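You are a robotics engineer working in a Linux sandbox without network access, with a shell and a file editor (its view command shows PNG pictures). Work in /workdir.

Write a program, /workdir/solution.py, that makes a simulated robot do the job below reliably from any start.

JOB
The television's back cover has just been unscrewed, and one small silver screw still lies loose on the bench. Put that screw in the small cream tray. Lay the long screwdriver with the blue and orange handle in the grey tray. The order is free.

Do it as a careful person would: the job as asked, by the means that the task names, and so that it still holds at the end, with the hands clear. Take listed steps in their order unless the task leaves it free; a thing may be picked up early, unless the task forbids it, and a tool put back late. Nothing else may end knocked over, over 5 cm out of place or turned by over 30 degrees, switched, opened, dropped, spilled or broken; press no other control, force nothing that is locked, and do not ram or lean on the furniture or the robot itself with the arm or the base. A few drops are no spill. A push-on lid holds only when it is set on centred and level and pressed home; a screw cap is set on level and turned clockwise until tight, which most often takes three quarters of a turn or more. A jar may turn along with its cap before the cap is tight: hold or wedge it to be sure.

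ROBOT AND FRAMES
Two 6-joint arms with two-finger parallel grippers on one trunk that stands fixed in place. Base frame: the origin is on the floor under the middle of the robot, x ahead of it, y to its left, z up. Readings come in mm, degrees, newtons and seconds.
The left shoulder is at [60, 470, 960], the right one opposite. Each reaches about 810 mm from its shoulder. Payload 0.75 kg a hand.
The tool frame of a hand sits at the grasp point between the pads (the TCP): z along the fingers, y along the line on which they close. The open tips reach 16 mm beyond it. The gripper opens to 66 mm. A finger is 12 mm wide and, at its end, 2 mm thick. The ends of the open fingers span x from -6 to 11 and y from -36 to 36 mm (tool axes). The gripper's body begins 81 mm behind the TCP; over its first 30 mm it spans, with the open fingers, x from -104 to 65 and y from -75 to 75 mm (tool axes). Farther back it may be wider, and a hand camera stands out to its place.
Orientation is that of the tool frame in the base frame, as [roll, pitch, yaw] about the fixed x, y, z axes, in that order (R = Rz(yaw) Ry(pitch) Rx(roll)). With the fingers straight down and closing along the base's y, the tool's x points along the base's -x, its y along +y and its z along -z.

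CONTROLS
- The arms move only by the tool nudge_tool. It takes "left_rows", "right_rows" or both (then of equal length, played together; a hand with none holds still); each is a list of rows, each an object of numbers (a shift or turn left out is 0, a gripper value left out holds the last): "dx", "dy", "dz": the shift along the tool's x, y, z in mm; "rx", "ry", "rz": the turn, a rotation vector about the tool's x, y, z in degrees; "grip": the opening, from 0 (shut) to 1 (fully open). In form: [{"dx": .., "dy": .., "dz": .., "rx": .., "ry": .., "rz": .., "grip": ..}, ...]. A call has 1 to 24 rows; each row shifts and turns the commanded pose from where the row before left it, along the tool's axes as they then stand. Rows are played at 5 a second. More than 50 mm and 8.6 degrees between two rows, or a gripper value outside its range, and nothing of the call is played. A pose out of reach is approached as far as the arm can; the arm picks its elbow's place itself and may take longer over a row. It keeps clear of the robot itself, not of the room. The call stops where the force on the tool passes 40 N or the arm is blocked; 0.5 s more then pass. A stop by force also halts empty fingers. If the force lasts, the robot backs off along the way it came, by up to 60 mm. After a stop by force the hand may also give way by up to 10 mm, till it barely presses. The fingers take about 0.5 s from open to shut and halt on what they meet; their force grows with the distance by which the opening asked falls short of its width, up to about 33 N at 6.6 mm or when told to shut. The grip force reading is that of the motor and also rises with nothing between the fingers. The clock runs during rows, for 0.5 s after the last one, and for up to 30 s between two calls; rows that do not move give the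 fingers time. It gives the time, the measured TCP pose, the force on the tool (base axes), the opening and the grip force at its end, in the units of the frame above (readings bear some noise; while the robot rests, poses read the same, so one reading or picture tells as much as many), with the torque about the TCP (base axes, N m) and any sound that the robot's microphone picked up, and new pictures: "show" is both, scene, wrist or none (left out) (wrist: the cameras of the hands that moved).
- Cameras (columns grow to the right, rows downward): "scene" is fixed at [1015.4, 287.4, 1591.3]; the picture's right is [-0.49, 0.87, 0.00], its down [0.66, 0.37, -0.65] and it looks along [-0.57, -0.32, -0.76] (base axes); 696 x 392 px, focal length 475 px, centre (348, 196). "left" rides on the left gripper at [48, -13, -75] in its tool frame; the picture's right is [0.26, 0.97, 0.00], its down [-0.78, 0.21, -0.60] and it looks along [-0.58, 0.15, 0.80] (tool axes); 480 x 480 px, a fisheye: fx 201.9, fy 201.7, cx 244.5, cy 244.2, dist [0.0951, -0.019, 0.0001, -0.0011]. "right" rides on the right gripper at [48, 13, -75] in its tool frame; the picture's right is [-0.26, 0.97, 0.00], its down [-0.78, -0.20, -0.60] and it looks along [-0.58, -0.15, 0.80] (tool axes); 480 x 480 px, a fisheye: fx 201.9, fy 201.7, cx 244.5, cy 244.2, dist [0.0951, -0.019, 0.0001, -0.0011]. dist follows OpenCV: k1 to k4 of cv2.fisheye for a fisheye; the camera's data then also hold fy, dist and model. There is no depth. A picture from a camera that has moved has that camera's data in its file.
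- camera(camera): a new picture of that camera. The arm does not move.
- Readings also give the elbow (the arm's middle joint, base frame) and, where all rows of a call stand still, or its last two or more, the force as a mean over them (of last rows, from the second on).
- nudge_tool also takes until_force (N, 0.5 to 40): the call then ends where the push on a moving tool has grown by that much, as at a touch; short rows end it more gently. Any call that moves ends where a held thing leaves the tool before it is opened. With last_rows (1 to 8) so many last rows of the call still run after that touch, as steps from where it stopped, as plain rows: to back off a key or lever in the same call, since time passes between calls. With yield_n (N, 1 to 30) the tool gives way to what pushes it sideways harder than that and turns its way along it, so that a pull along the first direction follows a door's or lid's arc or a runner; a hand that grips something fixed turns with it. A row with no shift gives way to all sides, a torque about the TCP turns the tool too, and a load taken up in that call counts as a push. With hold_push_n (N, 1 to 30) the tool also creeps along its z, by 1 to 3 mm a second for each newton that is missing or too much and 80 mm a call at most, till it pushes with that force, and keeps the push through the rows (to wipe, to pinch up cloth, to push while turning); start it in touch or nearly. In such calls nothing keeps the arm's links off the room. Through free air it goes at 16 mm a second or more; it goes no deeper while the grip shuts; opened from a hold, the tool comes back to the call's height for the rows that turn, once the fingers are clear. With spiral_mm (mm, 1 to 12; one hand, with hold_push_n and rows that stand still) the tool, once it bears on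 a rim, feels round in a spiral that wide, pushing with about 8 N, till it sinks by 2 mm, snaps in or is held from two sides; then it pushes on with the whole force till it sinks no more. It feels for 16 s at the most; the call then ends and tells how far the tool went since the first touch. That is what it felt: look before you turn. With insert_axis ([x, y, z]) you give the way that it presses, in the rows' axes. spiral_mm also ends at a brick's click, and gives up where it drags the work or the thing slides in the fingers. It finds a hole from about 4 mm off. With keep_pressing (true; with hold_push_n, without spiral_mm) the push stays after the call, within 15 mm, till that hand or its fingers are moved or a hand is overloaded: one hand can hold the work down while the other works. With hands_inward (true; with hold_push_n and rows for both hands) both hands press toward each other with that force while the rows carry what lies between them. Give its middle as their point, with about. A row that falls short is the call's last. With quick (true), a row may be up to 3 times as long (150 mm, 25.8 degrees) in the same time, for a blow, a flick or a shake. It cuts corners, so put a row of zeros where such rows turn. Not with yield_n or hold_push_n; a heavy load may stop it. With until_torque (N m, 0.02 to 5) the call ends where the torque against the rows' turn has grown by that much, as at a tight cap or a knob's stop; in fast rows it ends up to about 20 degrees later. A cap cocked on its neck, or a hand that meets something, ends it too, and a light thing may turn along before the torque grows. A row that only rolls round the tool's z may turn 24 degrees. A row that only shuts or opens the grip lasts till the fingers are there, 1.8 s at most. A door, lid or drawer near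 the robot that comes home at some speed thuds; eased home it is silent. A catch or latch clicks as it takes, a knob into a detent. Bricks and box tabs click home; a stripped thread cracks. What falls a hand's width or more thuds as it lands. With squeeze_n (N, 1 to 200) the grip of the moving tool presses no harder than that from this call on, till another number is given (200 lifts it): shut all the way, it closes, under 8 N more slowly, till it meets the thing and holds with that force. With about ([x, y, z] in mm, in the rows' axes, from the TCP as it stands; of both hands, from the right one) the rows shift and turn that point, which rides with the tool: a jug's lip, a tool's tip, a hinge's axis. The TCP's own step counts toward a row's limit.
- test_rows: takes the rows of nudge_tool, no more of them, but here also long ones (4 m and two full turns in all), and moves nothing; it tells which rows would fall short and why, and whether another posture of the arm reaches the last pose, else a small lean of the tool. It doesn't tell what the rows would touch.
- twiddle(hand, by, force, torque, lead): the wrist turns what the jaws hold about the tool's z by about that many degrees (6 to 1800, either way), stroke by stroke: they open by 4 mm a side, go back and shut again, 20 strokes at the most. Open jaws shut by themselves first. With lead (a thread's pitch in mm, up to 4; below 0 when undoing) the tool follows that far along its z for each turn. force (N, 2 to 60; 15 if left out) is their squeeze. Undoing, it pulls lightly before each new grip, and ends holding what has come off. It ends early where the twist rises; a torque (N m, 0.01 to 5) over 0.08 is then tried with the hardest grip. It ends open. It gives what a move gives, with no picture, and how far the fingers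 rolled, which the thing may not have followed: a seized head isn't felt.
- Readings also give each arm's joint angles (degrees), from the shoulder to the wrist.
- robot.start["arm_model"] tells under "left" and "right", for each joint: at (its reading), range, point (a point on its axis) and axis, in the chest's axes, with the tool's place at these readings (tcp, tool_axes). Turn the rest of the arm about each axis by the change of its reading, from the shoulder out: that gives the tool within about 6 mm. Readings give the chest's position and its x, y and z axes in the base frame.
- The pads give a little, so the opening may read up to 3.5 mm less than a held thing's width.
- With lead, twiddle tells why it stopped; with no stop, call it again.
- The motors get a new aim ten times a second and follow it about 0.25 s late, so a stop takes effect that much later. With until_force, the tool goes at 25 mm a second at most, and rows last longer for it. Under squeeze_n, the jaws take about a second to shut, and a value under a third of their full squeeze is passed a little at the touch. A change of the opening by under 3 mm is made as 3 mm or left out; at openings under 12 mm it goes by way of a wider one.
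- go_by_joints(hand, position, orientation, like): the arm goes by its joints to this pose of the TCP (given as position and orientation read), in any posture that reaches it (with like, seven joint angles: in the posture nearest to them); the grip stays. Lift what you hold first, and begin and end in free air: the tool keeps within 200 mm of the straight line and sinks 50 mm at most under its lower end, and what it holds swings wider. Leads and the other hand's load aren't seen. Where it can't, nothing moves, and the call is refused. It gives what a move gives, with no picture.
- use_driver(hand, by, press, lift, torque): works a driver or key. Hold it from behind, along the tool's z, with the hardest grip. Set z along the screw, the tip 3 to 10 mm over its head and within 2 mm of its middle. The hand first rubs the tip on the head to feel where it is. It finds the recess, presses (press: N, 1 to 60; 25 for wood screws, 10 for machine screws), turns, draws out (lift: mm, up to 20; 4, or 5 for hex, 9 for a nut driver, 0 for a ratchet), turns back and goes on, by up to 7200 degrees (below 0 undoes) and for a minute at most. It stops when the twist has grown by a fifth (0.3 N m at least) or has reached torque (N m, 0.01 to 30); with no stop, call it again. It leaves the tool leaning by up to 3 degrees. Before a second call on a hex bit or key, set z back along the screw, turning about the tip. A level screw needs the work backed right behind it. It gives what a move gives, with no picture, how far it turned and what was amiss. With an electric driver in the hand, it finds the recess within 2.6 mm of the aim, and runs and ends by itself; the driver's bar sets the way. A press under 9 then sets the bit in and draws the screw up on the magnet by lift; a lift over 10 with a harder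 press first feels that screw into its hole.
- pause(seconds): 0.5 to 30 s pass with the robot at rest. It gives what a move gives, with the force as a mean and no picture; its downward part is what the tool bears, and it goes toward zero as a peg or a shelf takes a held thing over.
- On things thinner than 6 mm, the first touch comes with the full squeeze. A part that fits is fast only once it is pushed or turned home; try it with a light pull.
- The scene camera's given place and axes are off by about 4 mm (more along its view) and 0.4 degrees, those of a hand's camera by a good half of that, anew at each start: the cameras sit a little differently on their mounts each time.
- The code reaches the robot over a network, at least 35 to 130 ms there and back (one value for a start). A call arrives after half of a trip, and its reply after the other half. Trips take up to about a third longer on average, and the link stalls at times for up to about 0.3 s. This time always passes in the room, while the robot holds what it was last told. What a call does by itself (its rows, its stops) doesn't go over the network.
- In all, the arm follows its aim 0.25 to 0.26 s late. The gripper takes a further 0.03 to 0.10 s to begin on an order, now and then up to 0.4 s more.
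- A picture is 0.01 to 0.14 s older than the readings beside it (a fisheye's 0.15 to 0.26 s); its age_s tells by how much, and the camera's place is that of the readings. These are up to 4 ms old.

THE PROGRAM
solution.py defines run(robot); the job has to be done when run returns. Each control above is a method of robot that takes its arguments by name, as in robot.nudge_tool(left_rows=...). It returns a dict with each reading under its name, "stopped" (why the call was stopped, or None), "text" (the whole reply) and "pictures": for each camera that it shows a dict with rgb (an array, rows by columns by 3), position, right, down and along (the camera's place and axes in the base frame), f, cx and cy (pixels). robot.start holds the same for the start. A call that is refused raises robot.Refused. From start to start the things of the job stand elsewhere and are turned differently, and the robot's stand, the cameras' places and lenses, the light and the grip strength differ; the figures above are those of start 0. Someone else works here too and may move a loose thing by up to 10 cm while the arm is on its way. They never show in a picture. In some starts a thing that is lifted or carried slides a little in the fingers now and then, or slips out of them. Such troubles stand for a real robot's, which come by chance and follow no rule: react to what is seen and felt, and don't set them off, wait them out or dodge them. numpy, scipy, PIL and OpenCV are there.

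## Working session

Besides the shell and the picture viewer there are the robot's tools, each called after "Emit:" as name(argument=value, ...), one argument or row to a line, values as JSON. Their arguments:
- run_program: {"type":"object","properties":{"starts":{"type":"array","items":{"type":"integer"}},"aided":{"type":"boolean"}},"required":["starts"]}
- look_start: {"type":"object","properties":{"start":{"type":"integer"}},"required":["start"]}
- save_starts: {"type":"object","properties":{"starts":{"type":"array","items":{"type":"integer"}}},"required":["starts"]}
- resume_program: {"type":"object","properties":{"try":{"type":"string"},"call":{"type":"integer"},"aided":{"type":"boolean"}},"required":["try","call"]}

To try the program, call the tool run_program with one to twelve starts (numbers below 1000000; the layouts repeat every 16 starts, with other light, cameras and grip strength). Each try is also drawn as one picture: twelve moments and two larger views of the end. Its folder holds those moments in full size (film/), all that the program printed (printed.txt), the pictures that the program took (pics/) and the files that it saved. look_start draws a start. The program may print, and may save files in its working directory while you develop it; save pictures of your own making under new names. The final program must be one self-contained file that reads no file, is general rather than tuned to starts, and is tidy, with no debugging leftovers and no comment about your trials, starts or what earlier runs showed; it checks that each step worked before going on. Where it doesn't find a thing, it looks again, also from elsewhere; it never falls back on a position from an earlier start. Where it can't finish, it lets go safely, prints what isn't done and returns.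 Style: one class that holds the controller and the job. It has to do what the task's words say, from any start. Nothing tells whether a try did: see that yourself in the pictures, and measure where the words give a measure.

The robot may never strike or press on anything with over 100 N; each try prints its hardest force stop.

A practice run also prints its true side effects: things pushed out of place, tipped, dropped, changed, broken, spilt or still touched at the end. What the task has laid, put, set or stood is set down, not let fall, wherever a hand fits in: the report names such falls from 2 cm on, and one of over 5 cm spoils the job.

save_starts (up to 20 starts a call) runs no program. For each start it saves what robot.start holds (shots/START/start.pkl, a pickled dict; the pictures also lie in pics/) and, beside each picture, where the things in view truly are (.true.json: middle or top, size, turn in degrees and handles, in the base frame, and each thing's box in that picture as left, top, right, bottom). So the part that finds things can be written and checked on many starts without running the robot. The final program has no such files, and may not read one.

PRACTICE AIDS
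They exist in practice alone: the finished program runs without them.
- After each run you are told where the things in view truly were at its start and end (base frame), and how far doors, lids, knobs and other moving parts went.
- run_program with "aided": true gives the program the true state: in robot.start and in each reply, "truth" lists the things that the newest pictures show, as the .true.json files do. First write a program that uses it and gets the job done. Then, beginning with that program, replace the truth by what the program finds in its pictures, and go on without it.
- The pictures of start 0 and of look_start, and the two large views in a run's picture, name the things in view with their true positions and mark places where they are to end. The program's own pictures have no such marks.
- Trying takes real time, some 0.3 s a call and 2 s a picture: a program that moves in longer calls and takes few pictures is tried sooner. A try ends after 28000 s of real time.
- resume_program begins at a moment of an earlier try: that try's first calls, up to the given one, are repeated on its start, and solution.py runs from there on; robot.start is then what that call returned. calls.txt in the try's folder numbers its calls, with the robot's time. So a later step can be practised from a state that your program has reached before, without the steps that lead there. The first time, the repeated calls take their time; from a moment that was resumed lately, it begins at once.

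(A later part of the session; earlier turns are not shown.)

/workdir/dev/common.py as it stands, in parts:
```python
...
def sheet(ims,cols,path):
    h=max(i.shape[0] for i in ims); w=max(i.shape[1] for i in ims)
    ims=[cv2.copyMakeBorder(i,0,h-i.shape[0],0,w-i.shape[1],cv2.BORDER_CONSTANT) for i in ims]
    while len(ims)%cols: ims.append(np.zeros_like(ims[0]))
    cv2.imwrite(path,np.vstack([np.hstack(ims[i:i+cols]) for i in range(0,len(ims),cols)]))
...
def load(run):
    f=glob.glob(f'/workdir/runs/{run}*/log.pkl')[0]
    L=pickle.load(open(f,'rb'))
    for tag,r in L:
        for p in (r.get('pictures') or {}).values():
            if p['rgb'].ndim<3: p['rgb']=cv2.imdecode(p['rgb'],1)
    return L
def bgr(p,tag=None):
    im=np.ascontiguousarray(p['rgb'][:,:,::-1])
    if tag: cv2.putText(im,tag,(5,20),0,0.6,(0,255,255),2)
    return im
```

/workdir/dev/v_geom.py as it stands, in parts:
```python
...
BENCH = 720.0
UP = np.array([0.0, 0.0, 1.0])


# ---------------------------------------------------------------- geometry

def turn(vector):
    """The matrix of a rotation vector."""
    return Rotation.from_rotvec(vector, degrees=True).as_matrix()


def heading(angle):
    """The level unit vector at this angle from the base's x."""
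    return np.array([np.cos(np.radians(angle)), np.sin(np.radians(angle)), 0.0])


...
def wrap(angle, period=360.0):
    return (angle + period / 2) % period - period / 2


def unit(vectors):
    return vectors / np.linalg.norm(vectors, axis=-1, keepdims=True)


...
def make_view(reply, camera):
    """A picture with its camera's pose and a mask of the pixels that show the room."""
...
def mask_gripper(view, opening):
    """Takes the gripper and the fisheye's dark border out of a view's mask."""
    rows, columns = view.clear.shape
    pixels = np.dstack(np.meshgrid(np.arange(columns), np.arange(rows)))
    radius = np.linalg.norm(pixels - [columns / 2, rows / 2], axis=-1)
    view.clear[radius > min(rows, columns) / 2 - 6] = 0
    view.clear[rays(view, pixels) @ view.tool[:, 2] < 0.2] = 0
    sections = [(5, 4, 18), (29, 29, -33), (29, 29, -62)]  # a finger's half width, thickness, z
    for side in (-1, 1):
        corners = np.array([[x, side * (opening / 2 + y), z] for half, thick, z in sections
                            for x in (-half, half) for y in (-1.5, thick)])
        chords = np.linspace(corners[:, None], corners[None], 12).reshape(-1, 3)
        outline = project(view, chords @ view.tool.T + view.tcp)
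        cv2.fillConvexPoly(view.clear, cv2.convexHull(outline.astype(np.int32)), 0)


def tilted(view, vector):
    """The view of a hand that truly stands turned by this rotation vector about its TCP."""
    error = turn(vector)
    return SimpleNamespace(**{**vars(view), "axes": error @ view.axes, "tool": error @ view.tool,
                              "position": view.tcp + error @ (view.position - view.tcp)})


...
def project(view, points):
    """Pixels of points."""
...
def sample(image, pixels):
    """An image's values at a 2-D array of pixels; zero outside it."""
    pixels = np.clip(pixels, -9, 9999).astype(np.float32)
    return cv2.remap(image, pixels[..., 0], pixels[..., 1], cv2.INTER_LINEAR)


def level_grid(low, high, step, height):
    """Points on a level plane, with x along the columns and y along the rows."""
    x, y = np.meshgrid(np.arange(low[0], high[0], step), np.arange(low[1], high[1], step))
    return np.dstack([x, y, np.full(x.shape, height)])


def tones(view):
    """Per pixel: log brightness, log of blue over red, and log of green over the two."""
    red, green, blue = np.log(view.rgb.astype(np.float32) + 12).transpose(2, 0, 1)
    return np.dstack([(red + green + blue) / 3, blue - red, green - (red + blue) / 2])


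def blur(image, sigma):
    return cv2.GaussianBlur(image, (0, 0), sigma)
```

View /workdir/pics/a.png

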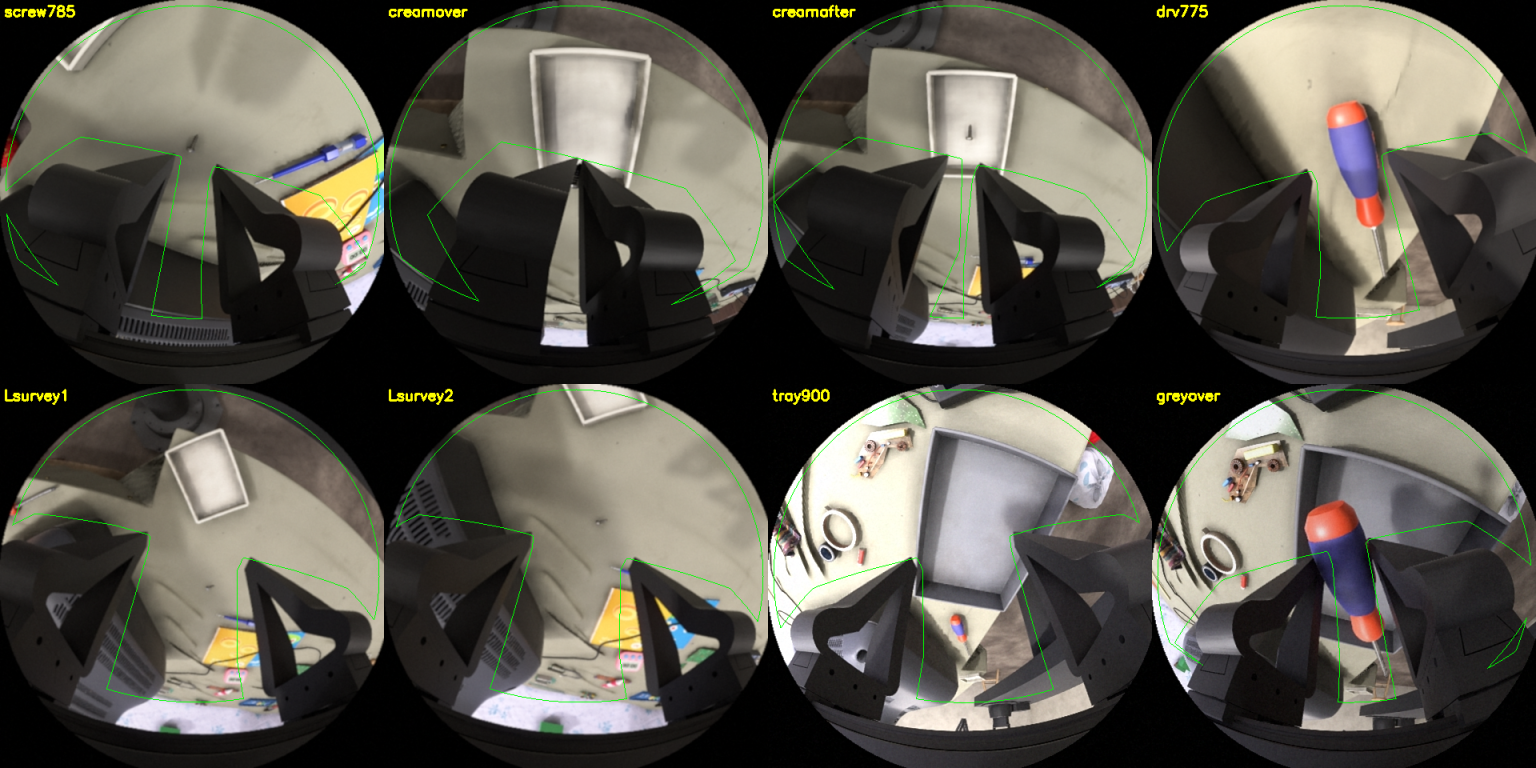

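```bash
cd /workdir/dev; python3 - <<'E'
s=open('v_geom.py').read()
old=s[s.index("    sections = [(5"):s.index("        chords = np.linspace")]
new='''    for side in (-1, 1):
        corners = np.array([[sign * x, side * (opening / 2 + y), z]
                            for x, y, z in FINGER for sign in (-1, 1)])
'''
s=s.replace(old,new)
s=s.replace("UP = np.array([0.0, 0.0, 1.0])\n","""UP = np.array([0.0, 0.0, 1.0])

# Corners of a finger in tool axes: half width, distance from its inner face, z.
FINGER = [(8, -1.5, 19), (8, 4, 19), (24, -1.5, -36), (26, 27, -35), (17, -1.5, -62), (26, 27, -62)]

WALL = 5.0
TRAY_FLOOR = 2.0
GREY_TRAY = SimpleNamespace(name="grey tray", half=np.array([130.0, 90.0]), height=50.0)
CREAM_TRAY = SimpleNamespace(name="cream tray", half=np.array([55.0, 40.0]), height=18.0)
""")
open('v_geom.py','w').write(s)
E
cat > v_tray.py <<'E'
from v_geom import *
#CUT


# ------------------------------------------------------------------- trays

def edge_field(image, clear, sigma):
    """Edge strength from 0 to 1 as a vector at twice the angle of the edge's normal."""
    smooth = blur(image[..., :2] * np.float32([1.0, 1.5]), sigma)
    along_rows, along_columns = np.gradient(smooth, axis=(0, 1))
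    field = np.dstack([(along_columns ** 2 - along_rows ** 2).sum(axis=2),
                       2 * (along_columns * along_rows).sum(axis=2)])
    size = np.linalg.norm(field, axis=2) + 1e-12
    slope = np.sqrt(size) * sigma
    inside = cv2.erode(clear, np.ones((3, 3), np.uint8), iterations=int(sigma + 1))
    return field * (inside * slope / (slope + 0.04) / size)[..., None]


def outline(half, spacing):
    """Points round a rectangle, the directions of their sides, and the sides' numbers."""
    corners = np.array([[1, 1], [-1, 1], [-1, -1], [1, -1], [1, 1]]) * half
    parts = []
    for side, (start, end) in enumerate(zip(corners, corners[1:])):
        count = int(np.linalg.norm(end - start) / spacing)
        for share in (np.arange(count) + 0.5) / count:
            parts.append((start + share * (end - start), unit(end - start), side))
    return [np.array(column) for column in zip(*parts)]


def tray_candidates(view, tray, low, high, count=3):
    """The likeliest (x, y, yaw) of a tray within these bounds, from edges at its rim's height."""
    step = tray.half[0] / 45 + 1
    margin = np.linalg.norm(tray.half)
    grid = level_grid(np.subtract(low, margin), np.add(high, margin), step, BENCH + tray.height)
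    pixels = project(view, grid)
    field = blur(edge_field(sample(tones(view), pixels), sample(view.clear, pixels), 1.0), 1.5)
    points, directions, sides = outline(tray.half - WALL / 2, step)
    reach = int(margin / step) + 1
    best, best_yaw = np.zeros(grid.shape[:2]), np.zeros(grid.shape[:2])
    for yaw in range(0, 180, 4):
        cells = np.rint(points @ turn(UP * yaw)[:2, :2].T / step).astype(int) + reach
        across = field @ np.float32(heading(2 * yaw)[:2])
        score = 1.0
        for side in range(4):
            kernel = np.zeros((2 * reach + 1,) * 2, np.float32)
            kernel[cells[sides == side, 1], cells[sides == side, 0]] = 1 if side % 2 else -1
            support = cv2.filter2D(across, -1, kernel / np.abs(kernel).sum(),
                                   borderType=cv2.BORDER_CONSTANT)
            score = score * (np.maximum(support, 0) + 0.05)
        best_yaw[score > best] = yaw
        best = np.maximum(best, score)
    best[np.any((grid[..., :2] < low) | (grid[..., :2] > high), axis=2)] = 0
    found = []
    while len(found) < count and best.max() > 0:
        peak = np.unravel_index(best.argmax(), best.shape)
        found.append(np.array([*grid[peak][:2], best_yaw[peak]]))
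        best[np.linalg.norm(grid - grid[peak], axis=2) < tray.half[1] / 2] = 0
    return found


def tray_edges(view, tray, place):
    """Points on the edges of a tray that the camera can see, in the tray's own axes.

    Gives the points, their edges' directions and the number of each one's side."""
    eye = (view.position - [place[0], place[1], BENCH]) @ turn(UP * place[2])
    inner = tray.half - WALL
    edges = []
    for half, height in ((tray.half, tray.height), (inner, tray.height),
                         (inner, TRAY_FLOOR), (tray.half, 0.0)):
        points, directions, sides = outline(half, tray.half[0] / 10)
        at_rim = points + (eye[:2] - points) * (tray.height - height) / (eye[2] - height)
        seen = np.ones(len(points), bool)
        if height == TRAY_FLOOR:
            seen = np.all(np.abs(at_rim) < inner - 2, axis=1)
        elif height == 0:
            outward = directions[:, ::-1] * [1, -1]
            seen = ((at_rim - points) * outward).sum(axis=1) > 3
        edges.append(np.c_[points, np.full(len(points), height),
                           directions, np.zeros(len(points)), sides][seen])
    edges = np.vstack(edges)
    return edges[:, :3], edges[:, 3:6], edges[:, 6].astype(int)


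def edge_support(view, field, points, directions, guesses):
    """How well the picture's edges bear out each point, for each guess of a tray's place.

    A guess is x, y, yaw, the height over the bench, and the hand's tilt about x and y."""
    spin = turn(np.outer(guesses[:, 2], UP)).transpose(0, 2, 1)
    ends = np.stack([points, points + directions])[:, None] @ spin
    ends += (guesses[:, [0, 1, 3]] + UP * BENCH)[:, None]
    if view.tcp is not None:
        ends = (ends - view.tcp) @ turn(np.c_[guesses[:, 4:], np.zeros(len(guesses))]) + view.tcp
    pixels, ahead = project(view, ends)
    run, rise = np.moveaxis(unit(ahead - pixels + 1e-9), -1, 0)
    edge = sample(field, pixels)
    return edge[..., 0] * (rise ** 2 - run ** 2) - edge[..., 1] * 2 * run * rise, pixels


def fit_tray(view, tray, place, tilt=(0.0, 0.0), slack=12.0):
    """Fits a tray's edges to a view, and with them the true tilt of the hand that took it."""
    random = np.random.default_rng(0)
    image = tones(view)
    points, directions, sides = tray_edges(view, tray, place)
    lean = 0.0 if view.tcp is None else 2.5
    prior = np.array([1e3, 1e3, 1e3, 3.0, 4.0, 4.0])
    mean = np.array([*place, 0.0, *tilt])
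    spread = np.diag(np.square([slack, slack, 4.0, 1.5, lean, lean]))
    for sigma in (4.0, 2.8, 2.0, 1.4, 1.0):
        field = edge_field(image, view.clear, sigma)
        for _ in range(4):
            guesses = random.multivariate_normal(mean, spread, 300)
            support, _ = edge_support(view, field, points, directions, guesses)
            cost = 0.004 * np.square(guesses[:, 3:] / prior[3:]).sum(axis=1) - support.mean(axis=1)
            elite = guesses[np.argsort(cost)[:25]]
            spread = 0.3 * spread + 0.7 * np.cov((elite - mean).T, bias=True) \
                + 0.7 * np.outer(elite.mean(axis=0) - mean, elite.mean(axis=0) - mean)
            mean = elite.mean(axis=0)
    support, pixels = edge_support(view, field, points, directions, mean[None])
    seen = sample(view.clear, pixels)[0] > 0
    by_side = [support[0, seen & (sides == side)].sum() / max((seen & (sides == side)).sum(), 8)
               for side in range(4)]
    return SimpleNamespace(place=mean[:3], rise=mean[3], tilt=mean[4:], sides=np.sort(by_side),
                           seen=seen.mean(), pixels=pixels[0])
E
cat > t4.py <<'E'
import sys,time
from common import load,sheet,bgr,start,truth
from v_tray import *
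def tt(r,n):
    for t in r['truth']:
        if t['name']==n: return np.array([*(t.get('centre') or t['top'])[:2],t['yaw']])
np.set_printoptions(precision=1,suppress=True,linewidth=200)
for s in [1,2,3,4,5,6,7,8]:
    L=load(f'005_start{s}/..//005_start{s}' if 0 else f'005_start{s}'+('' if s!=1 else '/../005_start1'))
    for tag,r in L:
        cam,tray,n={'Lsurvey1':('left',CREAM_TRAY,'screw tray'),'creamover':('left',CREAM_TRAY,'screw tray'),'creamafter':('left',CREAM_TRAY,'screw tray'),'tray900':('right',GREY_TRAY,'scrap tray'),'greyover':('right',GREY_TRAY,'scrap tray'),'greyafter':('right',GREY_TRAY,'scrap tray')}.get(tag,(0,0,0))
        if not cam: continue
        v=make_view(r,cam); T=tt(r,n); t0=time.time()
        c=tray_candidates(v,tray,T[:2]-120,T[:2]+120,1)[0]; t1=time.time()
        f=fit_tray(v,tray,c); d=lambda p:np.array([*(p[:2]-T[:2]),wrap(p[2]-T[2],180)])
        print(s,tag.ljust(10),d(c),d(f.place),'z%.1f'%f.rise,'tilt',f.tilt,(f.sides*100).astype(int),'%.2f'%f.seen)
print('%.1f %.1f'%(t1-t0,time.time()-t1))
E
python3 - <<'E'
s=open('/workdir/dev/common.py').read()
s=s.replace("f=glob.glob(f'/workdir/runs/{run}*/log.pkl')[0]","f=f'/workdir/runs/{run}/log.pkl'")
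open('/workdir/dev/common.py','w').write(s)
E
python3 t4.py
```

```text
1 Lsurvey1   [ 9.8  3.1 -3. ] [-1.  11.7 -2.9] z4.8 tilt [3.1 4. ] [63 68 68 74] 1.00
1 creamover  [ 0.9 -3.6 -3. ] [ 4.7 -9.2 -3.7] z-2.5 tilt [-5.4 -1.8] [54 56 59 63] 0.77
1 creamafter [ 5.3 -3.6 -3. ] [ 2.7 -0.7 -3.1] z3.1 tilt [1.2 2.8] [59 66 68 72] 0.91
1 tray900    [ 1.9  1.9 -2. ] [ 6.1 -0.2 -1.7] z4.7 tilt [-0.8 -2.1] [58 61 65 71] 0.79
1 greyover   [79.7 52.4 22. ] [69.8 30.8 26.9] z-0.2 tilt [-6.   5.3] [12 22 35 49] 0.67
1 greyafter  [ 1.9  5.8 -2. ] [ 4.7  0.8 -1.8] z5.1 tilt [-1.1 -1.6] [54 65 70 73] 0.55
2 Lsurvey1   [  0.9 -10.2   2. ] [ -5.5 -25.9   3.2] z-2.1 tilt [-5.   1.4] [47 58 70 71] 1.00
2 creamover  [-3.6 -8.   2. ] [-6.1 -3.   3.1] z-1.0 tilt [3.  2.1] [53 56 57 57] 0.76
2 creamafter [-3.6 -8.   3. ] [ 5.1 -5.   2.8] z3.3 tilt [ 1.6 -4.4] [54 59 62 70] 0.83
2 tray900    [ 1.9  9.7 -6. ] [ 2.8 -0.3 -3.8] z4.8 tilt [-2.8 -1.6] [61 63 67 75] 0.78
2 greyover   [ 29.1 -29.2 -86. ] [ 33.4 -48.4  85.1] z1.0 tilt [-4.8  0.2] [11 13 61 68] 0.54
2 greyafter  [ 5.8 -2.  -6. ] [ 7.6 -2.4 -4.6] z4.8 tilt [-3.1 -2. ] [62 64 68 71] 0.60
3 Lsurvey1   [-8.   0.9  2. ] [-5.8 -2.6 -0.6] z-5.4 tilt [-1.6 -0.8] [48 58 62 67] 1.00
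3 creamover  [-5.8  0.9  2. ] [-2.8 -3.5 -0.8] z-2.5 tilt [ 0.1 -0.5] [ 0 45 60 63] 0.71
3 creamafter [-8.   0.9  3. ] [-6.7 17.   0.5] z-5.3 tilt [ 5.2 -0.2] [41 47 55 74] 0.81
3 tray900    [ 9.7 -5.9 -2. ] [ 3.  -3.   0.2] z3.2 tilt [0.5 0.7] [59 62 63 75] 0.78
3 greyover   [ 5.8 -5.9 -2. ] [ 3.8 -4.3 -0.4] z1.5 tilt [ 0.4 -0.3] [36 44 62 64] 0.43
3 greyafter  [ 5.8 -9.8 -2. ] [ 4.2 -3.7 -0.6] z2.1 tilt [ 0.4 -0.4] [54 65 71 74] 0.52
4 Lsurvey1   [-3.6  3.1  1. ] [13.2 -2.3 -0.4] z4.4 tilt [-2.5 -5.6] [66 68 69 74] 1.00
4 creamover  [-8.  -1.3  1. ] [-8.5  4.2  0.2] z1.0 tilt [4.  1.9] [35 45 61 67] 0.79
4 creamafter [-5.8 -1.3  1. ] [ 3.4 -4.  -0.6] z1.0 tilt [-2.7 -4.9] [41 42 70 75] 0.90
4 tray900    [ -2.  -13.7   6. ] [-3.2 -5.   5.1] z1.4 tilt [2.6 0.7] [59 59 64 72] 0.80
4 greyover   [ -5.9 -13.7   6. ] [-4.8 -3.9  4.6] z0.5 tilt [ 2.8 -0.1] [51 53 62 63] 0.48
4 greyafter  [ -5.9 -17.6   6. ] [-5.5 -4.   4.8] z2.0 tilt [3.  0.4] [58 61 68 72] 0.58
5 Lsurvey1   [ 0.9 -3.6  4. ] [ 11.6 -14.3   4.6] z2.3 tilt [-3.4 -5.1] [52 53 56 69] 1.00
5 creamover  [-12.5  -5.8   8. ] [-8.2  0.7  4.5] z0.9 tilt [3.8 1. ] [19 52 56 61] 0.89
5 creamafter [-12.5  -3.6   4. ] [-2.8  3.6  4.6] z1.6 tilt [ 4.1 -1.3] [45 52 57 62] 0.89
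5 tray900    [-2. -2.  2.] [ 0.7 -1.1  2. ] z3.9 tilt [ 0.5 -1.1] [59 61 67 71] 0.80
5 greyover   [-2. -2.  2.] [ 5.  -3.5  1.1] z0.1 tilt [-0.1 -2.9] [46 51 57 59] 0.52
5 greyafter  [-2. -2.  2.] [ 0.8 -3.3  1.6] z2.6 tilt [ 0.1 -1.2] [50 56 69 77] 0.58
6 Lsurvey1   [-3.6  5.3 -1. ] [-6.  -6.8 -0.5] z-5.3 tilt [-5.8 -0.9] [28 36 55 58] 1.00
6 creamover  [-16.9   5.3  -1. ] [-5.8  7.1 -0. ] z-4.1 tilt [ 3.3 -2.1] [33 50 52 53] 0.87
6 creamafter [-14.7   3.1  -1. ] [-1.5  4.4 -0.7] z0.2 tilt [ 1.8 -3.5] [38 51 55 58] 0.91
6 tray900    [-5.9 -9.8 -2. ] [ 2.5 -2.2  0.5] z2.7 tilt [ 2.6 -2.8] [54 62 67 73] 0.82
6 greyover   [-2. -2.  2.] [7.  1.9 0.8] z-1.0 tilt [ 2.4 -6.1] [47 53 60 63] 0.50
6 greyafter  [-9.8 -5.9  2. ] [2.9 1.1 0.5] z1.3 tilt [ 2.1 -3.7] [54 59 68 76] 0.60
7 Lsurvey1   [  0.9 -14.7   1. ] [ 1.1 -5.1  2.2] z-4.9 tilt [ 5.3 -2.2] [32 33 46 59] 1.00
7 creamover  [-3.6 -5.8  5. ] [  0.5 -10.2   4.2] z-0.3 tilt [-2.7 -1.1] [ 0 55 58 58] 0.71
7 creamafter [-3.6 -8.   1. ] [-1.4  1.9  3.8] z-4.5 tilt [ 6.1 -0.5] [41 53 66 68] 0.80
7 tray900    [ 1.9  1.9 -2. ] [ 3.5 -2.7 -0.9] z4.3 tilt [-1.1 -0.7] [56 66 67 72] 0.80
7 greyover   [ 21.3 106.9  66. ] [ 28.1 118.1  58.3] z0.8 tilt [-1.7 -4. ] [ 0  9 16 19] 0.34
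7 greyover   [13.6 -2.  -6. ] [ 8.8 -4.4 -1.8] z2.5 tilt [-0.9 -2.8] [47 53 57 59] 0.53
7 greyafter  [ 5.8  1.9 -2. ] [ 3.6 -2.5 -1.6] z4.7 tilt [-0.8 -0.2] [48 57 68 77] 0.62
8 Lsurvey1   [-1.3 14.2 -2. ] [-0.5 10.2 -0.3] z1.3 tilt [-1.1 -1.6] [44 44 50 52] 1.00
8 creamover  [-1.3  7.5 -2. ] [-3.4  9.3 -0.6] z0.4 tilt [1.2 2.5] [44 46 55 61] 0.75
8 creamafter [ 0.9  9.8 -2. ] [ 8.7  3.4 -0.3] z-1.5 tilt [-4.5 -5.1] [43 44 67 75] 0.86
8 tray900    [ 1.9 -2.  -2. ] [ 5.3 -1.5 -2. ] z2.2 tilt [-0.1 -1.4] [59 60 63 72] 0.78
8 greyover   [13.6 -2.  -6. ] [ 7.9 -2.3 -2.6] z0.6 tilt [-0.6 -2.2] [33 43 51 62] 0.46
8 greyafter  [ 5.8  1.9 -2. ] [ 5.8 -1.7 -2. ] z1.8 tilt [-0.5 -1.7] [60 66 69 71] 0.53
0.3 0.3
```

```bash
cd /workdir/dev; cat > t5.py <<'E'
from common import load,sheet,bgr,start,truth
from v_tray import *
def tt(r,n):
    for t in r['truth']:
        if t['name']==n: return np.array([*(t.get('centre') or t['top'])[:2],t['yaw']])
ims=[]
for s,tag,cam,tray,n in [(1,'tray900','right',GREY_TRAY,'scrap tray'),(2,'greyover','right',GREY_TRAY,'scrap tray'),(6,'creamafter','left',CREAM_TRAY,'screw tray')]:
    r=dict(load(f'005_start{s}'))[tag]; v=make_view(r,cam); f=fit_tray(v,tray,tt(r,n)); print(f.place,f.rise,f.tilt,f.sides)
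    S=2 if cam=='right' else 4
    im=cv2.resize(bgr(r['pictures'][cam]),None,fx=S,fy=S,interpolation=cv2.INTER_CUBIC)
    for q in f.pixels: cv2.circle(im,tuple(np.rint((q+.5)*S-.5).astype(int)),1,(0,0,255),-1)
    ims.append(im[0:700,300:900] if cam=='right' else im[250:950,650:1250])
sheet(ims,3,'../pics/a.png')
E
python3 t5.py
```

```text
[ 428.4394798  -380.15681391  -91.76619585] 4.264172955961853 [-0.70533663 -2.7988353 ] [0.58059324 0.6200193  0.66992167 0.69099654]
[ 479.71861753 -333.43700103  -95.61463473] 2.4936132220702505 [-2.93166417 -2.76597218] [0.50381268 0.55797602 0.61269154 0.65689945]
[301.79629148 494.86080031 -92.06227305] -0.927201187766586 [-3.57868912 -0.09382103] [0.40778789 0.40912648 0.54045313 0.56751823]
```

View /workdir/pics/a.png

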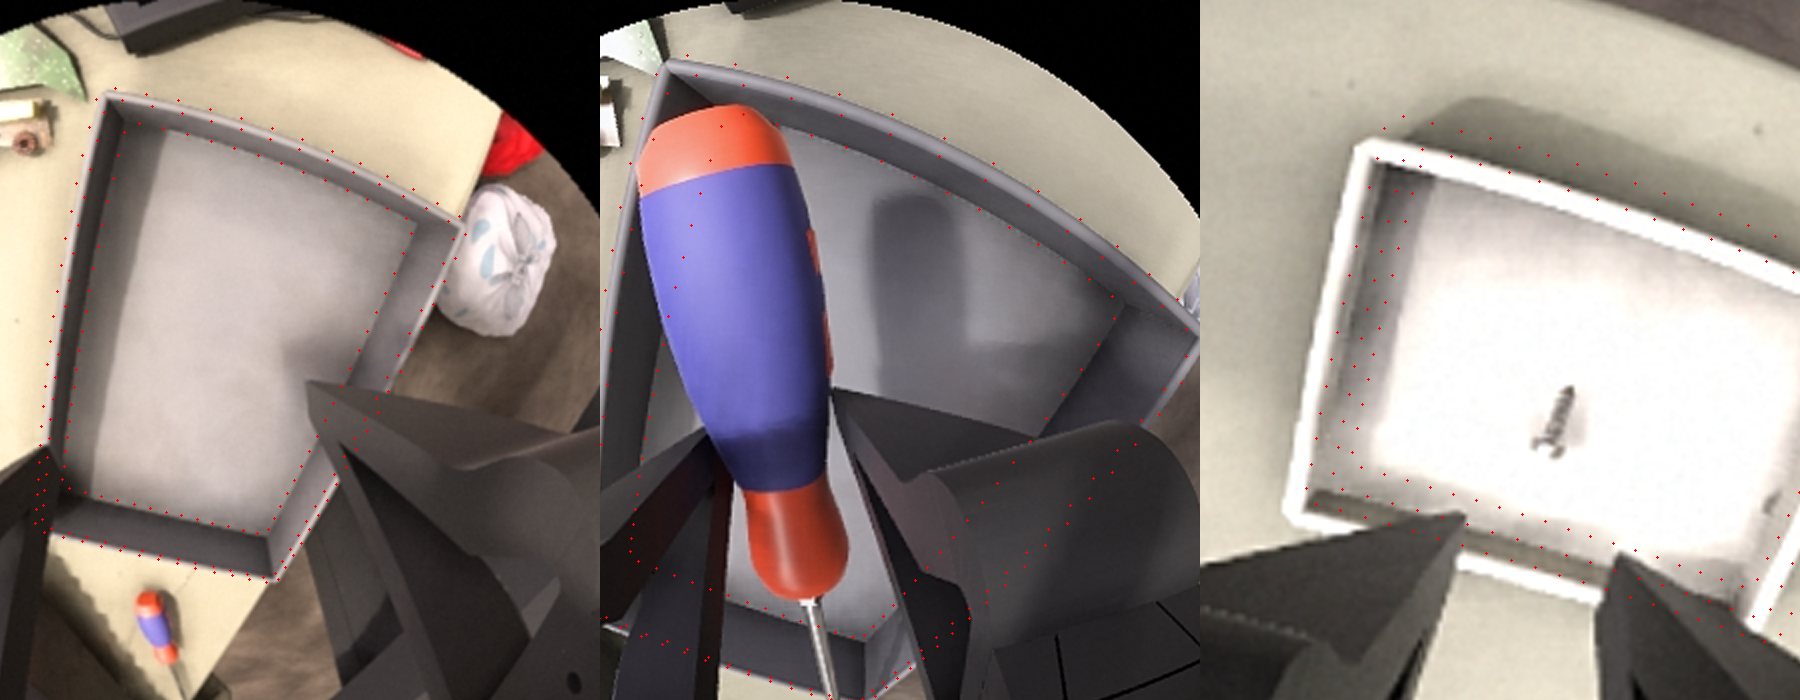

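```bash
cd /workdir/dev; python3 - <<'E'
s=open('v_tray.py').read()
s=s[:s.index("def edge_support")]
s+='''def tray_pixels(view, guess, points):
    """Pixels of a tray's own points.

    A guess is the tray's x, y, yaw and rise over the bench, and the hand's tilt about x and y."""
    if view.tcp is not None:
        view = tilted(view, [*guess[4:], 0.0])
    return project(view, points @ turn(UP * guess[2]).T + [*guess[:2], BENCH + guess[3]])


def edge_profiles(view, image, starts, ends, offsets):
    """Edge strength from 0 to 1 at offsets across short stretches, and where it is in view."""
    normals = unit(ends - starts)[:, ::-1] * [1, -1]
    pixels = np.linspace(starts, ends, 9)[:, :, None] + normals[:, None] * offsets[:, None]
    pixels = pixels.reshape(-1, len(offsets), 2)
    shape = (9, len(starts), len(offsets), -1)
    seen = sample(view.clear, pixels).reshape(shape).min(axis=(0, 3)) > 0
    profiles = sample(image, pixels).reshape(shape).mean(axis=0) * [1.0, 1.5, 0.0]
    slope = np.linalg.norm(ndimage.gaussian_filter1d(profiles, 1.4, axis=1, order=1), axis=2)
    peak = ndimage.maximum_filter1d(slope, 9, axis=1) + 1e-9
    return np.where(seen, (slope / peak) ** 3 * peak / (peak + 0.015), 0.1), seen, normals


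def fit_tray(view, tray, place, tilt=(0.0, 0.0), tilt_doubt=3.0):
    """Fits a tray's edges to a view, and with them the true tilt of the hand that took it."""
    random = np.random.default_rng(0)
    image = tones(view)
    expected = np.array([*place, 0.0, *tilt])
    doubt = np.array([25.0, 25.0, 8.0, 2.0, tilt_doubt, tilt_doubt])
    offsets = np.arange(-40, 40.1, 0.5)
    guess = expected
    for scales in ((9, 6, 4, 2.5, 1.5, 1), (4, 2.5, 1.5, 1, 0.6, 0.3)):
        points, directions, sides = tray_edges(view, tray, guess)
        starts, ends = (tray_pixels(view, guess, points + directions * tray.half[0] * share)
                        for share in (-0.06, 0.06))
        strength, seen, normals = edge_profiles(view, image, starts, ends, offsets)
        pixels = tray_pixels(view, guess, points)
        shifts = np.array([((tray_pixels(view, guess + step, points) - pixels) * normals).sum(1)
                           for step in np.eye(6) * 0.1]) / 0.1
        used = seen[:, len(offsets) // 2]
        stiffness = shifts[:, used] @ shifts[:, used].T / max(used.sum(), 1)
        elite = np.zeros((1, 6))
        for scale in scales:
            spread = np.linalg.inv(stiffness * (3 / scale ** 2) + np.diag(doubt ** -2))
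            steps = random.multivariate_normal(np.zeros(6), spread, 6000)
            steps += elite[random.integers(len(elite), size=len(steps))]
            cells = np.rint((steps @ shifts - offsets[0]) * 2).astype(int).clip(0, len(offsets) - 1)
            support = ndimage.gaussian_filter1d(strength, scale * 0.5)[np.arange(len(points)), cells]
            cost = 0.006 * np.square((guess + steps - expected) / doubt).sum(1) - support.mean(1)
            order = np.argsort(cost)[:int(10 + 20 * scale)]
            elite = steps[order]
        guess = guess + elite.mean(axis=0)
    support, seen = support[order[0]], seen[np.arange(len(points)), cells[order[0]]]
    by_side = [support[seen & (sides == side)].sum() / max((seen & (sides == side)).sum(), 4)
               for side in range(4)]
    return SimpleNamespace(place=guess[:3], rise=guess[3], tilt=guess[4:], sides=np.sort(by_side),
                           seen=seen.mean(), pixels=tray_pixels(view, guess, points))
'''
s=s.replace("outline(half, tray.half[0] / 10)","outline(half, tray.half[0] / 7)")
open('v_tray.py','w').write(s)
s=open('t4.py').read()
s=s.replace("f'005_start{s}/..//005_start{s}' if 0 else f'005_start{s}'+('' if s!=1 else '/../005_start1')","f'005_start{s}'").replace("[1,2,3,4,5,6,7,8]","[1,2,3,6,7]")
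s=s.replace("f=fit_tray(v,tray,c);","c=c if tag!='greyover' else T+[5,-8,3]; f=fit_tray(v,tray,c);").replace("d(c),","")
open('t4.py','w').write(s)
E
python3 t4.py; python3 t5.py
```

```text
1 Lsurvey1   [10.1  2.8 -2.9] z1.2 tilt [-0.1 -0.1] [46 58 65 67] 1.00
1 creamover  [-5.8 -3.3 -3.3] z2.0 tilt [1.4 3.9] [40 54 54 64] 0.77
1 creamafter [ 2.3 -5.7 -3.1] z-5.6 tilt [-1.2  2. ] [53 59 67 70] 0.94
1 tray900    [ 2.8  3.3 -1.8] z0.4 tilt [-1.2 -2. ] [48 50 56 60] 0.74
1 greyover   [ 5.3 -0.4 -1.9] z0.4 tilt [-0.5 -3.5] [29 45 60 80] 0.48
1 greyafter  [ 5.3  2.4 -1.7] z0.0 tilt [-2.1 -0.8] [17 37 57 70] 0.58
2 Lsurvey1   [-11.4 -13.9   2.5] z-3.0 tilt [-0.8  3.5] [47 59 68 68] 1.00
2 creamover  [ -6.4 -14.    2.8] z-2.1 tilt [-1.6  0.5] [30 45 50 55] 0.76
2 creamafter [ 0.5 -4.   2.9] z-2.1 tilt [0.6 0.2] [44 45 58 71] 0.79
2 tray900    [ 1.2 -2.  -4.1] z-0.3 tilt [-3.  -2.1] [17 48 66 69] 0.75
2 greyover   [ 7.1 -3.8 -5.1] z-0.6 tilt [-2.8 -3.3] [21 47 58 64] 0.47
2 greyafter  [ 7.4 -2.8 -4.7] z0.6 tilt [-2.9 -1.1] [16 26 60 67] 0.59
3 Lsurvey1   [-12.4  -5.8  -0.5] z-2.4 tilt [-2.5  1.4] [52 56 68 68] 1.00
3 creamover  [-2.7 -2.3 -0.4] z-2.2 tilt [ 1.3 -0.6] [ 0 47 47 57] 0.68
3 creamafter [-0.8  0.1  0.1] z4.0 tilt [-2.  -2.2] [54 60 62 66] 0.72
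3 tray900    [ 6.4 -4.3 -0.2] z2.4 tilt [ 0.1 -0.4] [36 42 57 71] 0.73
3 greyover   [ 1.9 -5.  -0. ] z-1.0 tilt [-0.9  1.8] [ 5 46 56 66] 0.41
3 greyafter  [  0.2 -11.9  -0.3] z-0.6 tilt [-2.   1.8] [35 57 66 68] 0.50
6 Lsurvey1   [ 0.5 -7.2 -0.2] z0.5 tilt [-2.1 -0.7] [45 45 53 67] 1.00
6 creamover  [-9.9  3.3 -0. ] z0.7 tilt [2.5 0.7] [36 41 48 49] 0.84
6 creamafter [-6.1  3.6 -0.5] z0.7 tilt [-0.9 -0.6] [45 45 50 56] 0.85
6 tray900    [-6.8 -9.7  0.7] z-0.7 tilt [ 0.1 -2.8] [26 48 49 63] 0.79
6 greyover   [-2.3  0.6  1.5] z-0.4 tilt [ 1.7 -1.7] [37 49 53 60] 0.44
6 greyafter  [0.2 2.6 1.2] z-0.9 tilt [ 1.3 -2.3] [41 44 57 66] 0.55
7 Lsurvey1   [ 11.7 -14.8   2.6] z2.7 tilt [ 1.6 -1.8] [41 55 63 66] 1.00
7 creamover  [ -5.5 -11.6   4.2] z1.6 tilt [-4.1  0.7] [ 0 41 57 66] 0.70
7 creamafter [  0.8 -15.3   3.5] z3.8 tilt [-2.5 -0.5] [43 45 56 63] 0.74
7 tray900    [ 0.5 -0.4 -1.1] z0.3 tilt [-1.7 -0.8] [38 40 54 70] 0.77
7 greyover   [ 2.4 -0.8 -0.6] z0.0 tilt [-1.2  1.1] [ 0  0 20 51] 0.21
7 greyover   [ 5.6 -5.2 -1.2] z-2.8 tilt [-0.5  0.6] [23 28 51 65] 0.50
7 greyafter  [ 2.7 -1.3 -1. ] z0.5 tilt [-2.   0.7] [25 44 59 65] 0.58
0.3 0.1
[ 422.78564884 -376.84726331  -91.86468999] 0.277339257262764 [-1.19208129 -2.03526284] [0.4852065  0.49145861 0.5040344  0.64551157]
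[ 478.78172857 -333.86879506  -94.69534011] -2.177949618570902 [-2.24035286 -0.71851477] [0.11143698 0.24003412 0.51297045 0.65709439]
[301.76847347 498.38708399 -91.52325105] 0.690445850502746 [-1.05512324 -0.47239653] [0.45930715 0.46011766 0.51187122 0.53382426]
```

View /workdir/pics/a.png

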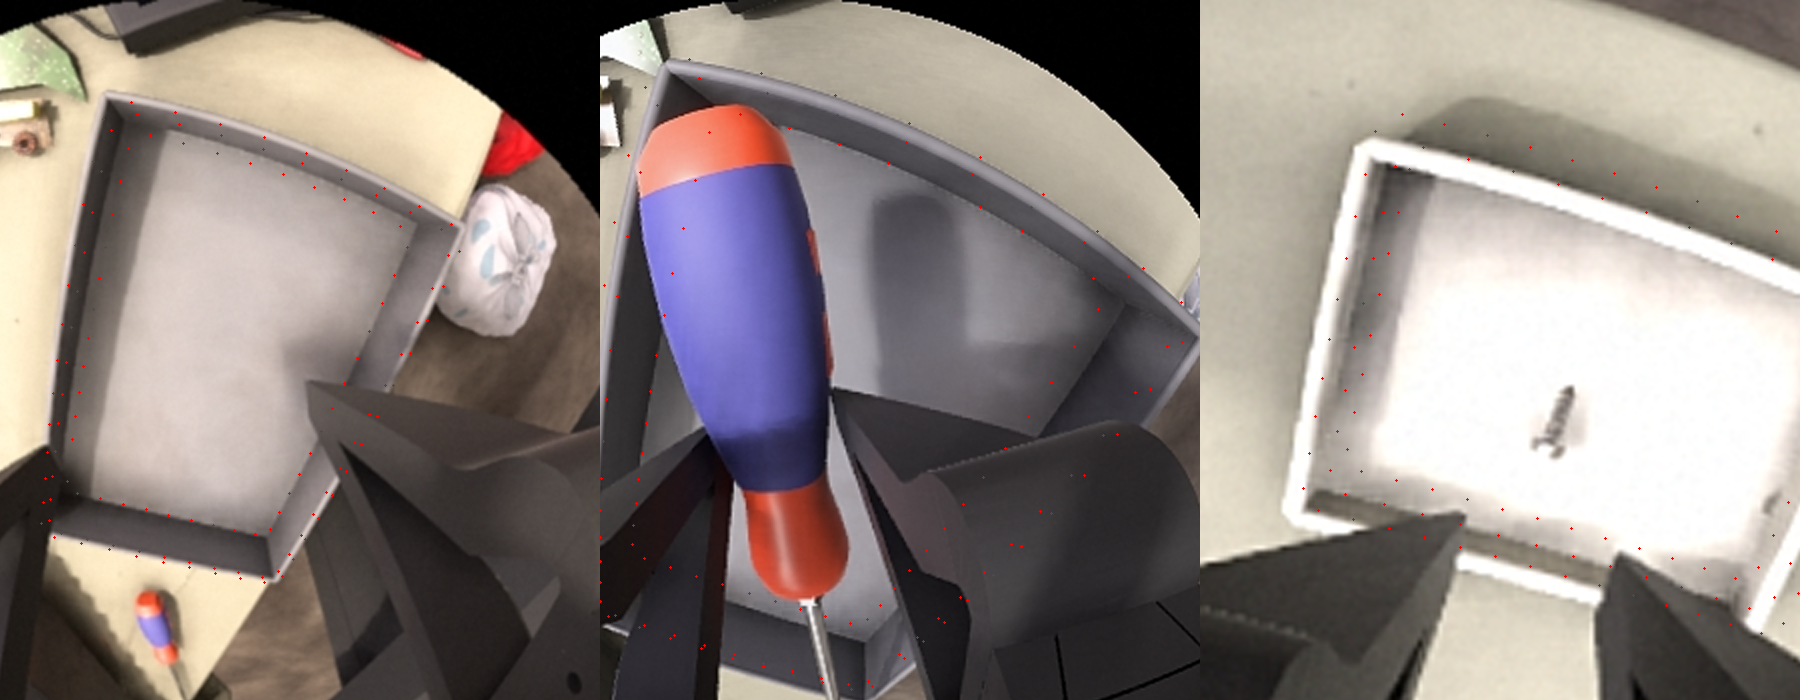

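```bash
cd /workdir/dev; cat > t6.py <<'E'
from common import load
import v_tray; from v_tray import *
def tt(r,n):
    for t in r['truth']:
        if t['name']==n: return np.array([*(t.get('centre') or t['top'])[:2],t['yaw']])
Ls=[dict(load(f'005_start{s}')) for s in (1,2,3,4,6,8)]
for tags,cam,tray,n in [(['tray900','greyafter'],'right',GREY_TRAY,'scrap tray'),(['Lsurvey1','creamafter'],'left',CREAM_TRAY,'screw tray')]:
    V=[(make_view(L[t],cam),tt(L[t],n)) for L in Ls for t in tags]
    for wall,dh in [(5,0),(4,0),(3,0),(2,0),(3,-2),(2,-2),(2,-3),(3,2),(4,-1)]:
        v_tray.WALL=wall; tr=SimpleNamespace(half=tray.half+dh,height=tray.height)
        F=[fit_tray(v,tr,T) for v,T in V]
        print(n,wall,dh,'score %.3f'%np.mean([f.sides.mean() for f in F]),'rise %.1f +- %.1f'%(np.mean([f.rise for f in F]),np.std([f.rise for f in F])))
E
python3 t6.py
```

```text
scrap tray 5 0 score 0.517 rise 0.3 +- 1.3
scrap tray 4 0 score 0.587 rise 1.6 +- 1.6
scrap tray 3 0 score 0.577 rise 0.9 +- 1.2
scrap tray 2 0 score 0.568 rise -0.3 +- 1.2
scrap tray 3 -2 score 0.503 rise 0.4 +- 1.8
scrap tray 2 -2 score 0.503 rise 0.2 +- 1.3
scrap tray 2 -3 score 0.487 rise -0.6 +- 1.2
scrap tray 3 2 score 0.607 rise -1.9 +- 1.5
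scrap tray 4 -1 score 0.533 rise 1.0 +- 1.7
screw tray 5 0 score 0.586 rise -1.0 +- 2.7
screw tray 4 0 score 0.667 rise 0.9 +- 1.9
screw tray 3 0 score 0.531 rise 1.2 +- 1.7
screw tray 2 0 score 0.482 rise 1.7 +- 1.8
screw tray 3 -2 score 0.502 rise 1.1 +- 1.6
screw tray 2 -2 score 0.446 rise 0.5 +- 1.3
screw tray 2 -3 score 0.431 rise -0.7 +- 1.5
screw tray 3 2 score 0.528 rise 0.1 +- 1.9
screw tray 4 -1 score 0.626 rise -0.8 +- 1.9
```

```bash
cd /workdir/dev; cat > t6.py <<'E'
from common import load
import v_tray; from v_tray import *
def tt(r,n):
    for t in r['truth']:
        if t['name']==n: return np.array([*(t.get('centre') or t['top'])[:2],t['yaw']])
Ls=[dict(load(f'005_start{s}')) for s in (1,2,3,4,6,8)]
for tags,cam,tray,n,p in [(['tray900','greyafter'],'right',GREY_TRAY,'scrap tray',[131,91,3.5,50,2]),(['Lsurvey1','creamafter'],'left',CREAM_TRAY,'screw tray',[55,40,4,18,2])]:
    V=[(make_view(L[t],cam),tt(L[t],n)) for L in Ls for t in tags]
    def ev(p):
        v_tray.WALL=p[2]; v_tray.TRAY_FLOOR=p[4]; tr=SimpleNamespace(half=np.array(p[:2]),height=p[3])
        F=[fit_tray(v,tr,T) for v,T in V]
        return np.mean([f.sides.mean() for f in F]),np.mean([f.rise for f in F]),np.std([f.rise for f in F])
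    p=np.array(p,float); b=ev(p)
    for st in (1,1,0.5):
        for i,k in enumerate([1,1,0.5,1,2]):
            for sg in (1,-1):
                q=p.copy(); q[i]+=sg*st*k; c=ev(q)
                if c[0]>b[0]: p,b=q,c; break
        print(n,p,np.round(b,3))
E
python3 t6.py
```

```text
scrap tray [131.  91.   4.  49.   2.] [0.659 1.307 1.286]
scrap tray [131.  91.   4.  48.   2.] [0.662 1.844 1.168]
scrap tray [130.5  91.    4.   48.    2. ] [0.664 2.002 1.375]
screw tray [55. 40.  4. 17.  4.] [0.693 1.526 2.07 ]
screw tray [55. 40.  4. 18.  4.] [0.694 1.46  1.658]
screw tray [54.5  40.    4.25 17.5   5.  ] [0.72  2.315 2.179]
```

```bash
cd /workdir/dev; sed -i 's/^WALL = 5.0/WALL = 4.0/; s/^TRAY_FLOOR = 2.0/TRAY_FLOOR = 3.0/; s/half=np.array(\[130.0, 90.0\]), height=50.0/half=np.array([131.0, 91.0]), height=49.5/' v_geom.py; sed -i 's/\[1,2,3,6,7\]/[1,2,3,6,9,12]/' t4.py; python3 t4.py
```

```text
1 Lsurvey1   [ 6.5 -0.9 -2.7] z0.8 tilt [-1.3  1.2] [55 56 60 71] 1.00
1 creamover  [ 2.6 -2.9 -3.3] z-0.1 tilt [0.8 1.9] [55 75 77 80] 0.73
1 creamafter [ 4.3 -1.8 -3.2] z1.6 tilt [0.5 2. ] [75 76 78 79] 0.87
1 tray900    [ 4.5  1.  -1.7] z2.4 tilt [-0.9 -1.7] [61 62 64 70] 0.74
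1 greyover   [ 4.1  1.3 -1.9] z3.3 tilt [-0.8 -1.5] [57 59 67 68] 0.48
1 greyafter  [ 4.4  2.7 -1.9] z3.4 tilt [-0.9 -1.6] [57 61 63 71] 0.55
2 Lsurvey1   [-0.3 -7.3  2.4] z1.6 tilt [1.4 0.9] [52 61 69 85] 1.00
2 creamover  [-3.5 -4.3  3.2] z2.4 tilt [2.5 1.3] [62 72 77 81] 0.70
2 creamafter [-4.4 -6.5  2.9] z-3.5 tilt [0.4 1. ] [53 61 61 85] 0.82
2 tray900    [ 3.2 -0.5 -4.1] z2.2 tilt [-3.1 -1.8] [63 68 72 77] 0.75
2 greyover   [ 6.7 -1.9 -5. ] z2.3 tilt [-2.9 -1.7] [64 65 65 73] 0.46
2 greyafter  [ 6.7 -1.4 -4.8] z2.3 tilt [-3.2 -1.7] [59 67 72 73] 0.58
3 Lsurvey1   [ 1.6 -9.6 -0.6] z1.5 tilt [-3.5 -2.2] [52 54 70 81] 1.00
3 creamover  [ -9.5 -73.5 -13.1] z-0.8 tilt [ 2.1 -0. ] [17 32 35 45] 0.74
3 creamafter [ 0.2 -0.6  0.3] z2.5 tilt [ 0.2 -2.1] [64 70 70 77] 0.68
3 tray900    [ 2.4 -2.  -0.1] z0.7 tilt [0.4 0.8] [62 63 69 70] 0.73
3 greyover   [ 0.4 -2.4 -0.3] z1.6 tilt [0.5 1. ] [54 57 60 79] 0.40
3 greyafter  [ 0.6 -1.7 -0.7] z1.6 tilt [0.5 0.8] [64 64 75 76] 0.49
6 Lsurvey1   [-1.4 -3.5 -0.1] z-0.1 tilt [-2.4  0. ] [49 54 65 80] 1.00
6 creamover  [-9.6  1.1 -0.5] z-1.4 tilt [0.2 1.1] [32 37 62 71] 0.84
6 creamafter [-2.1  1.8 -0.7] z-0.5 tilt [0.3 0.1] [49 70 82 83] 0.76
6 tray900    [ 2.6 -1.6  0.5] z0.1 tilt [ 2.4 -3. ] [62 68 71 75] 0.80
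6 greyover   [-1.1  2.3  1.4] z-0.4 tilt [ 1.6 -2.6] [50 61 76 78] 0.44
6 greyafter  [-0.2  1.9  1. ] z-0.3 tilt [ 1.9 -2.9] [56 66 68 78] 0.54
9 Lsurvey1   [11.3 19.7 -5.8] z0.5 tilt [-1.4 -2.7] [51 60 70 71] 1.00
9 creamover  [ 0.8  6.9 -7.1] z1.9 tilt [-2.5  0. ] [60 76 80 80] 0.66
9 creamafter [ 4.3  6.4 -7. ] z2.3 tilt [-3.4 -0.7] [57 59 72 77] 0.79
9 tray900    [ 1.1 -0.5  0.2] z-0.7 tilt [ 2.8 -0.2] [63 63 65 68] 0.75
9 greyover   [-1.   0.7  0.8] z-0.5 tilt [ 2.3 -0.3] [60 68 73 76] 0.41
9 greyafter  [-1.4  0.2  0.5] z-0.5 tilt [ 2.5 -0.2] [70 71 71 81] 0.50
12 Lsurvey1   [-0.2 -1.5 -1.7] z-0.2 tilt [-3.1  2.5] [51 59 69 85] 1.00
12 creamover  [-0.4 -2.8 -2.5] z-0.8 tilt [-0.9  2.1] [71 80 80 81] 0.72
12 creamafter [ 0.3 -2.4 -3.1] z0.2 tilt [-1.3  2.4] [61 76 80 85] 0.79
12 tray900    [-1.6 -2.2  1.3] z-1.2 tilt [4.2 1.7] [52 59 66 76] 0.78
12 greyover   [-7.1  0.1  2.4] z-0.3 tilt [3.7 1.6] [63 65 69 73] 0.46
12 greyafter  [-5.7 -0.6  1.8] z-0.6 tilt [4.  1.6] [63 63 64 69] 0.57
0.3 0.1
```

Emit:
save_starts(
  starts=[16,17,18,19,20,21,22,23,24,25,26,27,28,29,30,31,32,33,34,35],
)

```text
shots/16: start.pkl, pics/000_scene.true.json, pics/000_right.true.json, pics/000_left.true.json
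shots/17: start.pkl, pics/000_scene.true.json, pics/000_right.true.json, pics/000_left.true.json
shots/18: start.pkl, pics/000_scene.true.json, pics/000_right.true.json, pics/000_left.true.json
shots/19: start.pkl, pics/000_scene.true.json, pics/000_right.true.json, pics/000_left.true.json
shots/20: start.pkl, pics/000_scene.true.json, pics/000_right.true.json, pics/000_left.true.json
shots/21: start.pkl, pics/000_scene.true.json, pics/000_right.true.json, pics/000_left.true.json
shots/22: start.pkl, pics/000_scene.true.json, pics/000_right.true.json, pics/000_left.true.json
shots/23: start.pkl, pics/000_scene.true.json, pics/000_right.true.json, pics/000_left.true.json
shots/24: start.pkl, pics/000_scene.true.json, pics/000_right.true.json, pics/000_left.true.json
shots/25: start.pkl, pics/000_scene.true.json, pics/000_right.true.json, pics/000_left.true.json
shots/26: start.pkl, pics/000_scene.true.json, pics/000_right.true.json, pics/000_left.true.json
shots/27: start.pkl, pics/000_scene.true.json, pics/000_right.true.json, pics/000_left.true.json
shots/28: start.pkl, pics/000_scene.true.json, pics/000_right.true.json, pics/000_left.true.json
shots/29: start.pkl, pics/000_scene.true.json, pics/000_right.true.json, pics/000_left.true.json
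shots/30: start.pkl, pics/000_scene.true.json, pics/000_right.true.json, pics/000_left.true.json
shots/31: start.pkl, pics/000_scene.true.json, pics/000_right.true.json, pics/000_left.true.json
shots/32: start.pkl, pics/000_scene.true.json, pics/000_right.true.json, pics/000_left.true.json
shots/33: start.pkl, pics/000_scene.true.json, pics/000_right.true.json, pics/000_left.true.json
shots/34: start.pkl, pics/000_scene.true.json, pics/000_right.true.json, pics/000_left.true.json
shots/35: start.pkl, pics/000_scene.true.json, pics/000_right.true.json, pics/000_left.true.json
```

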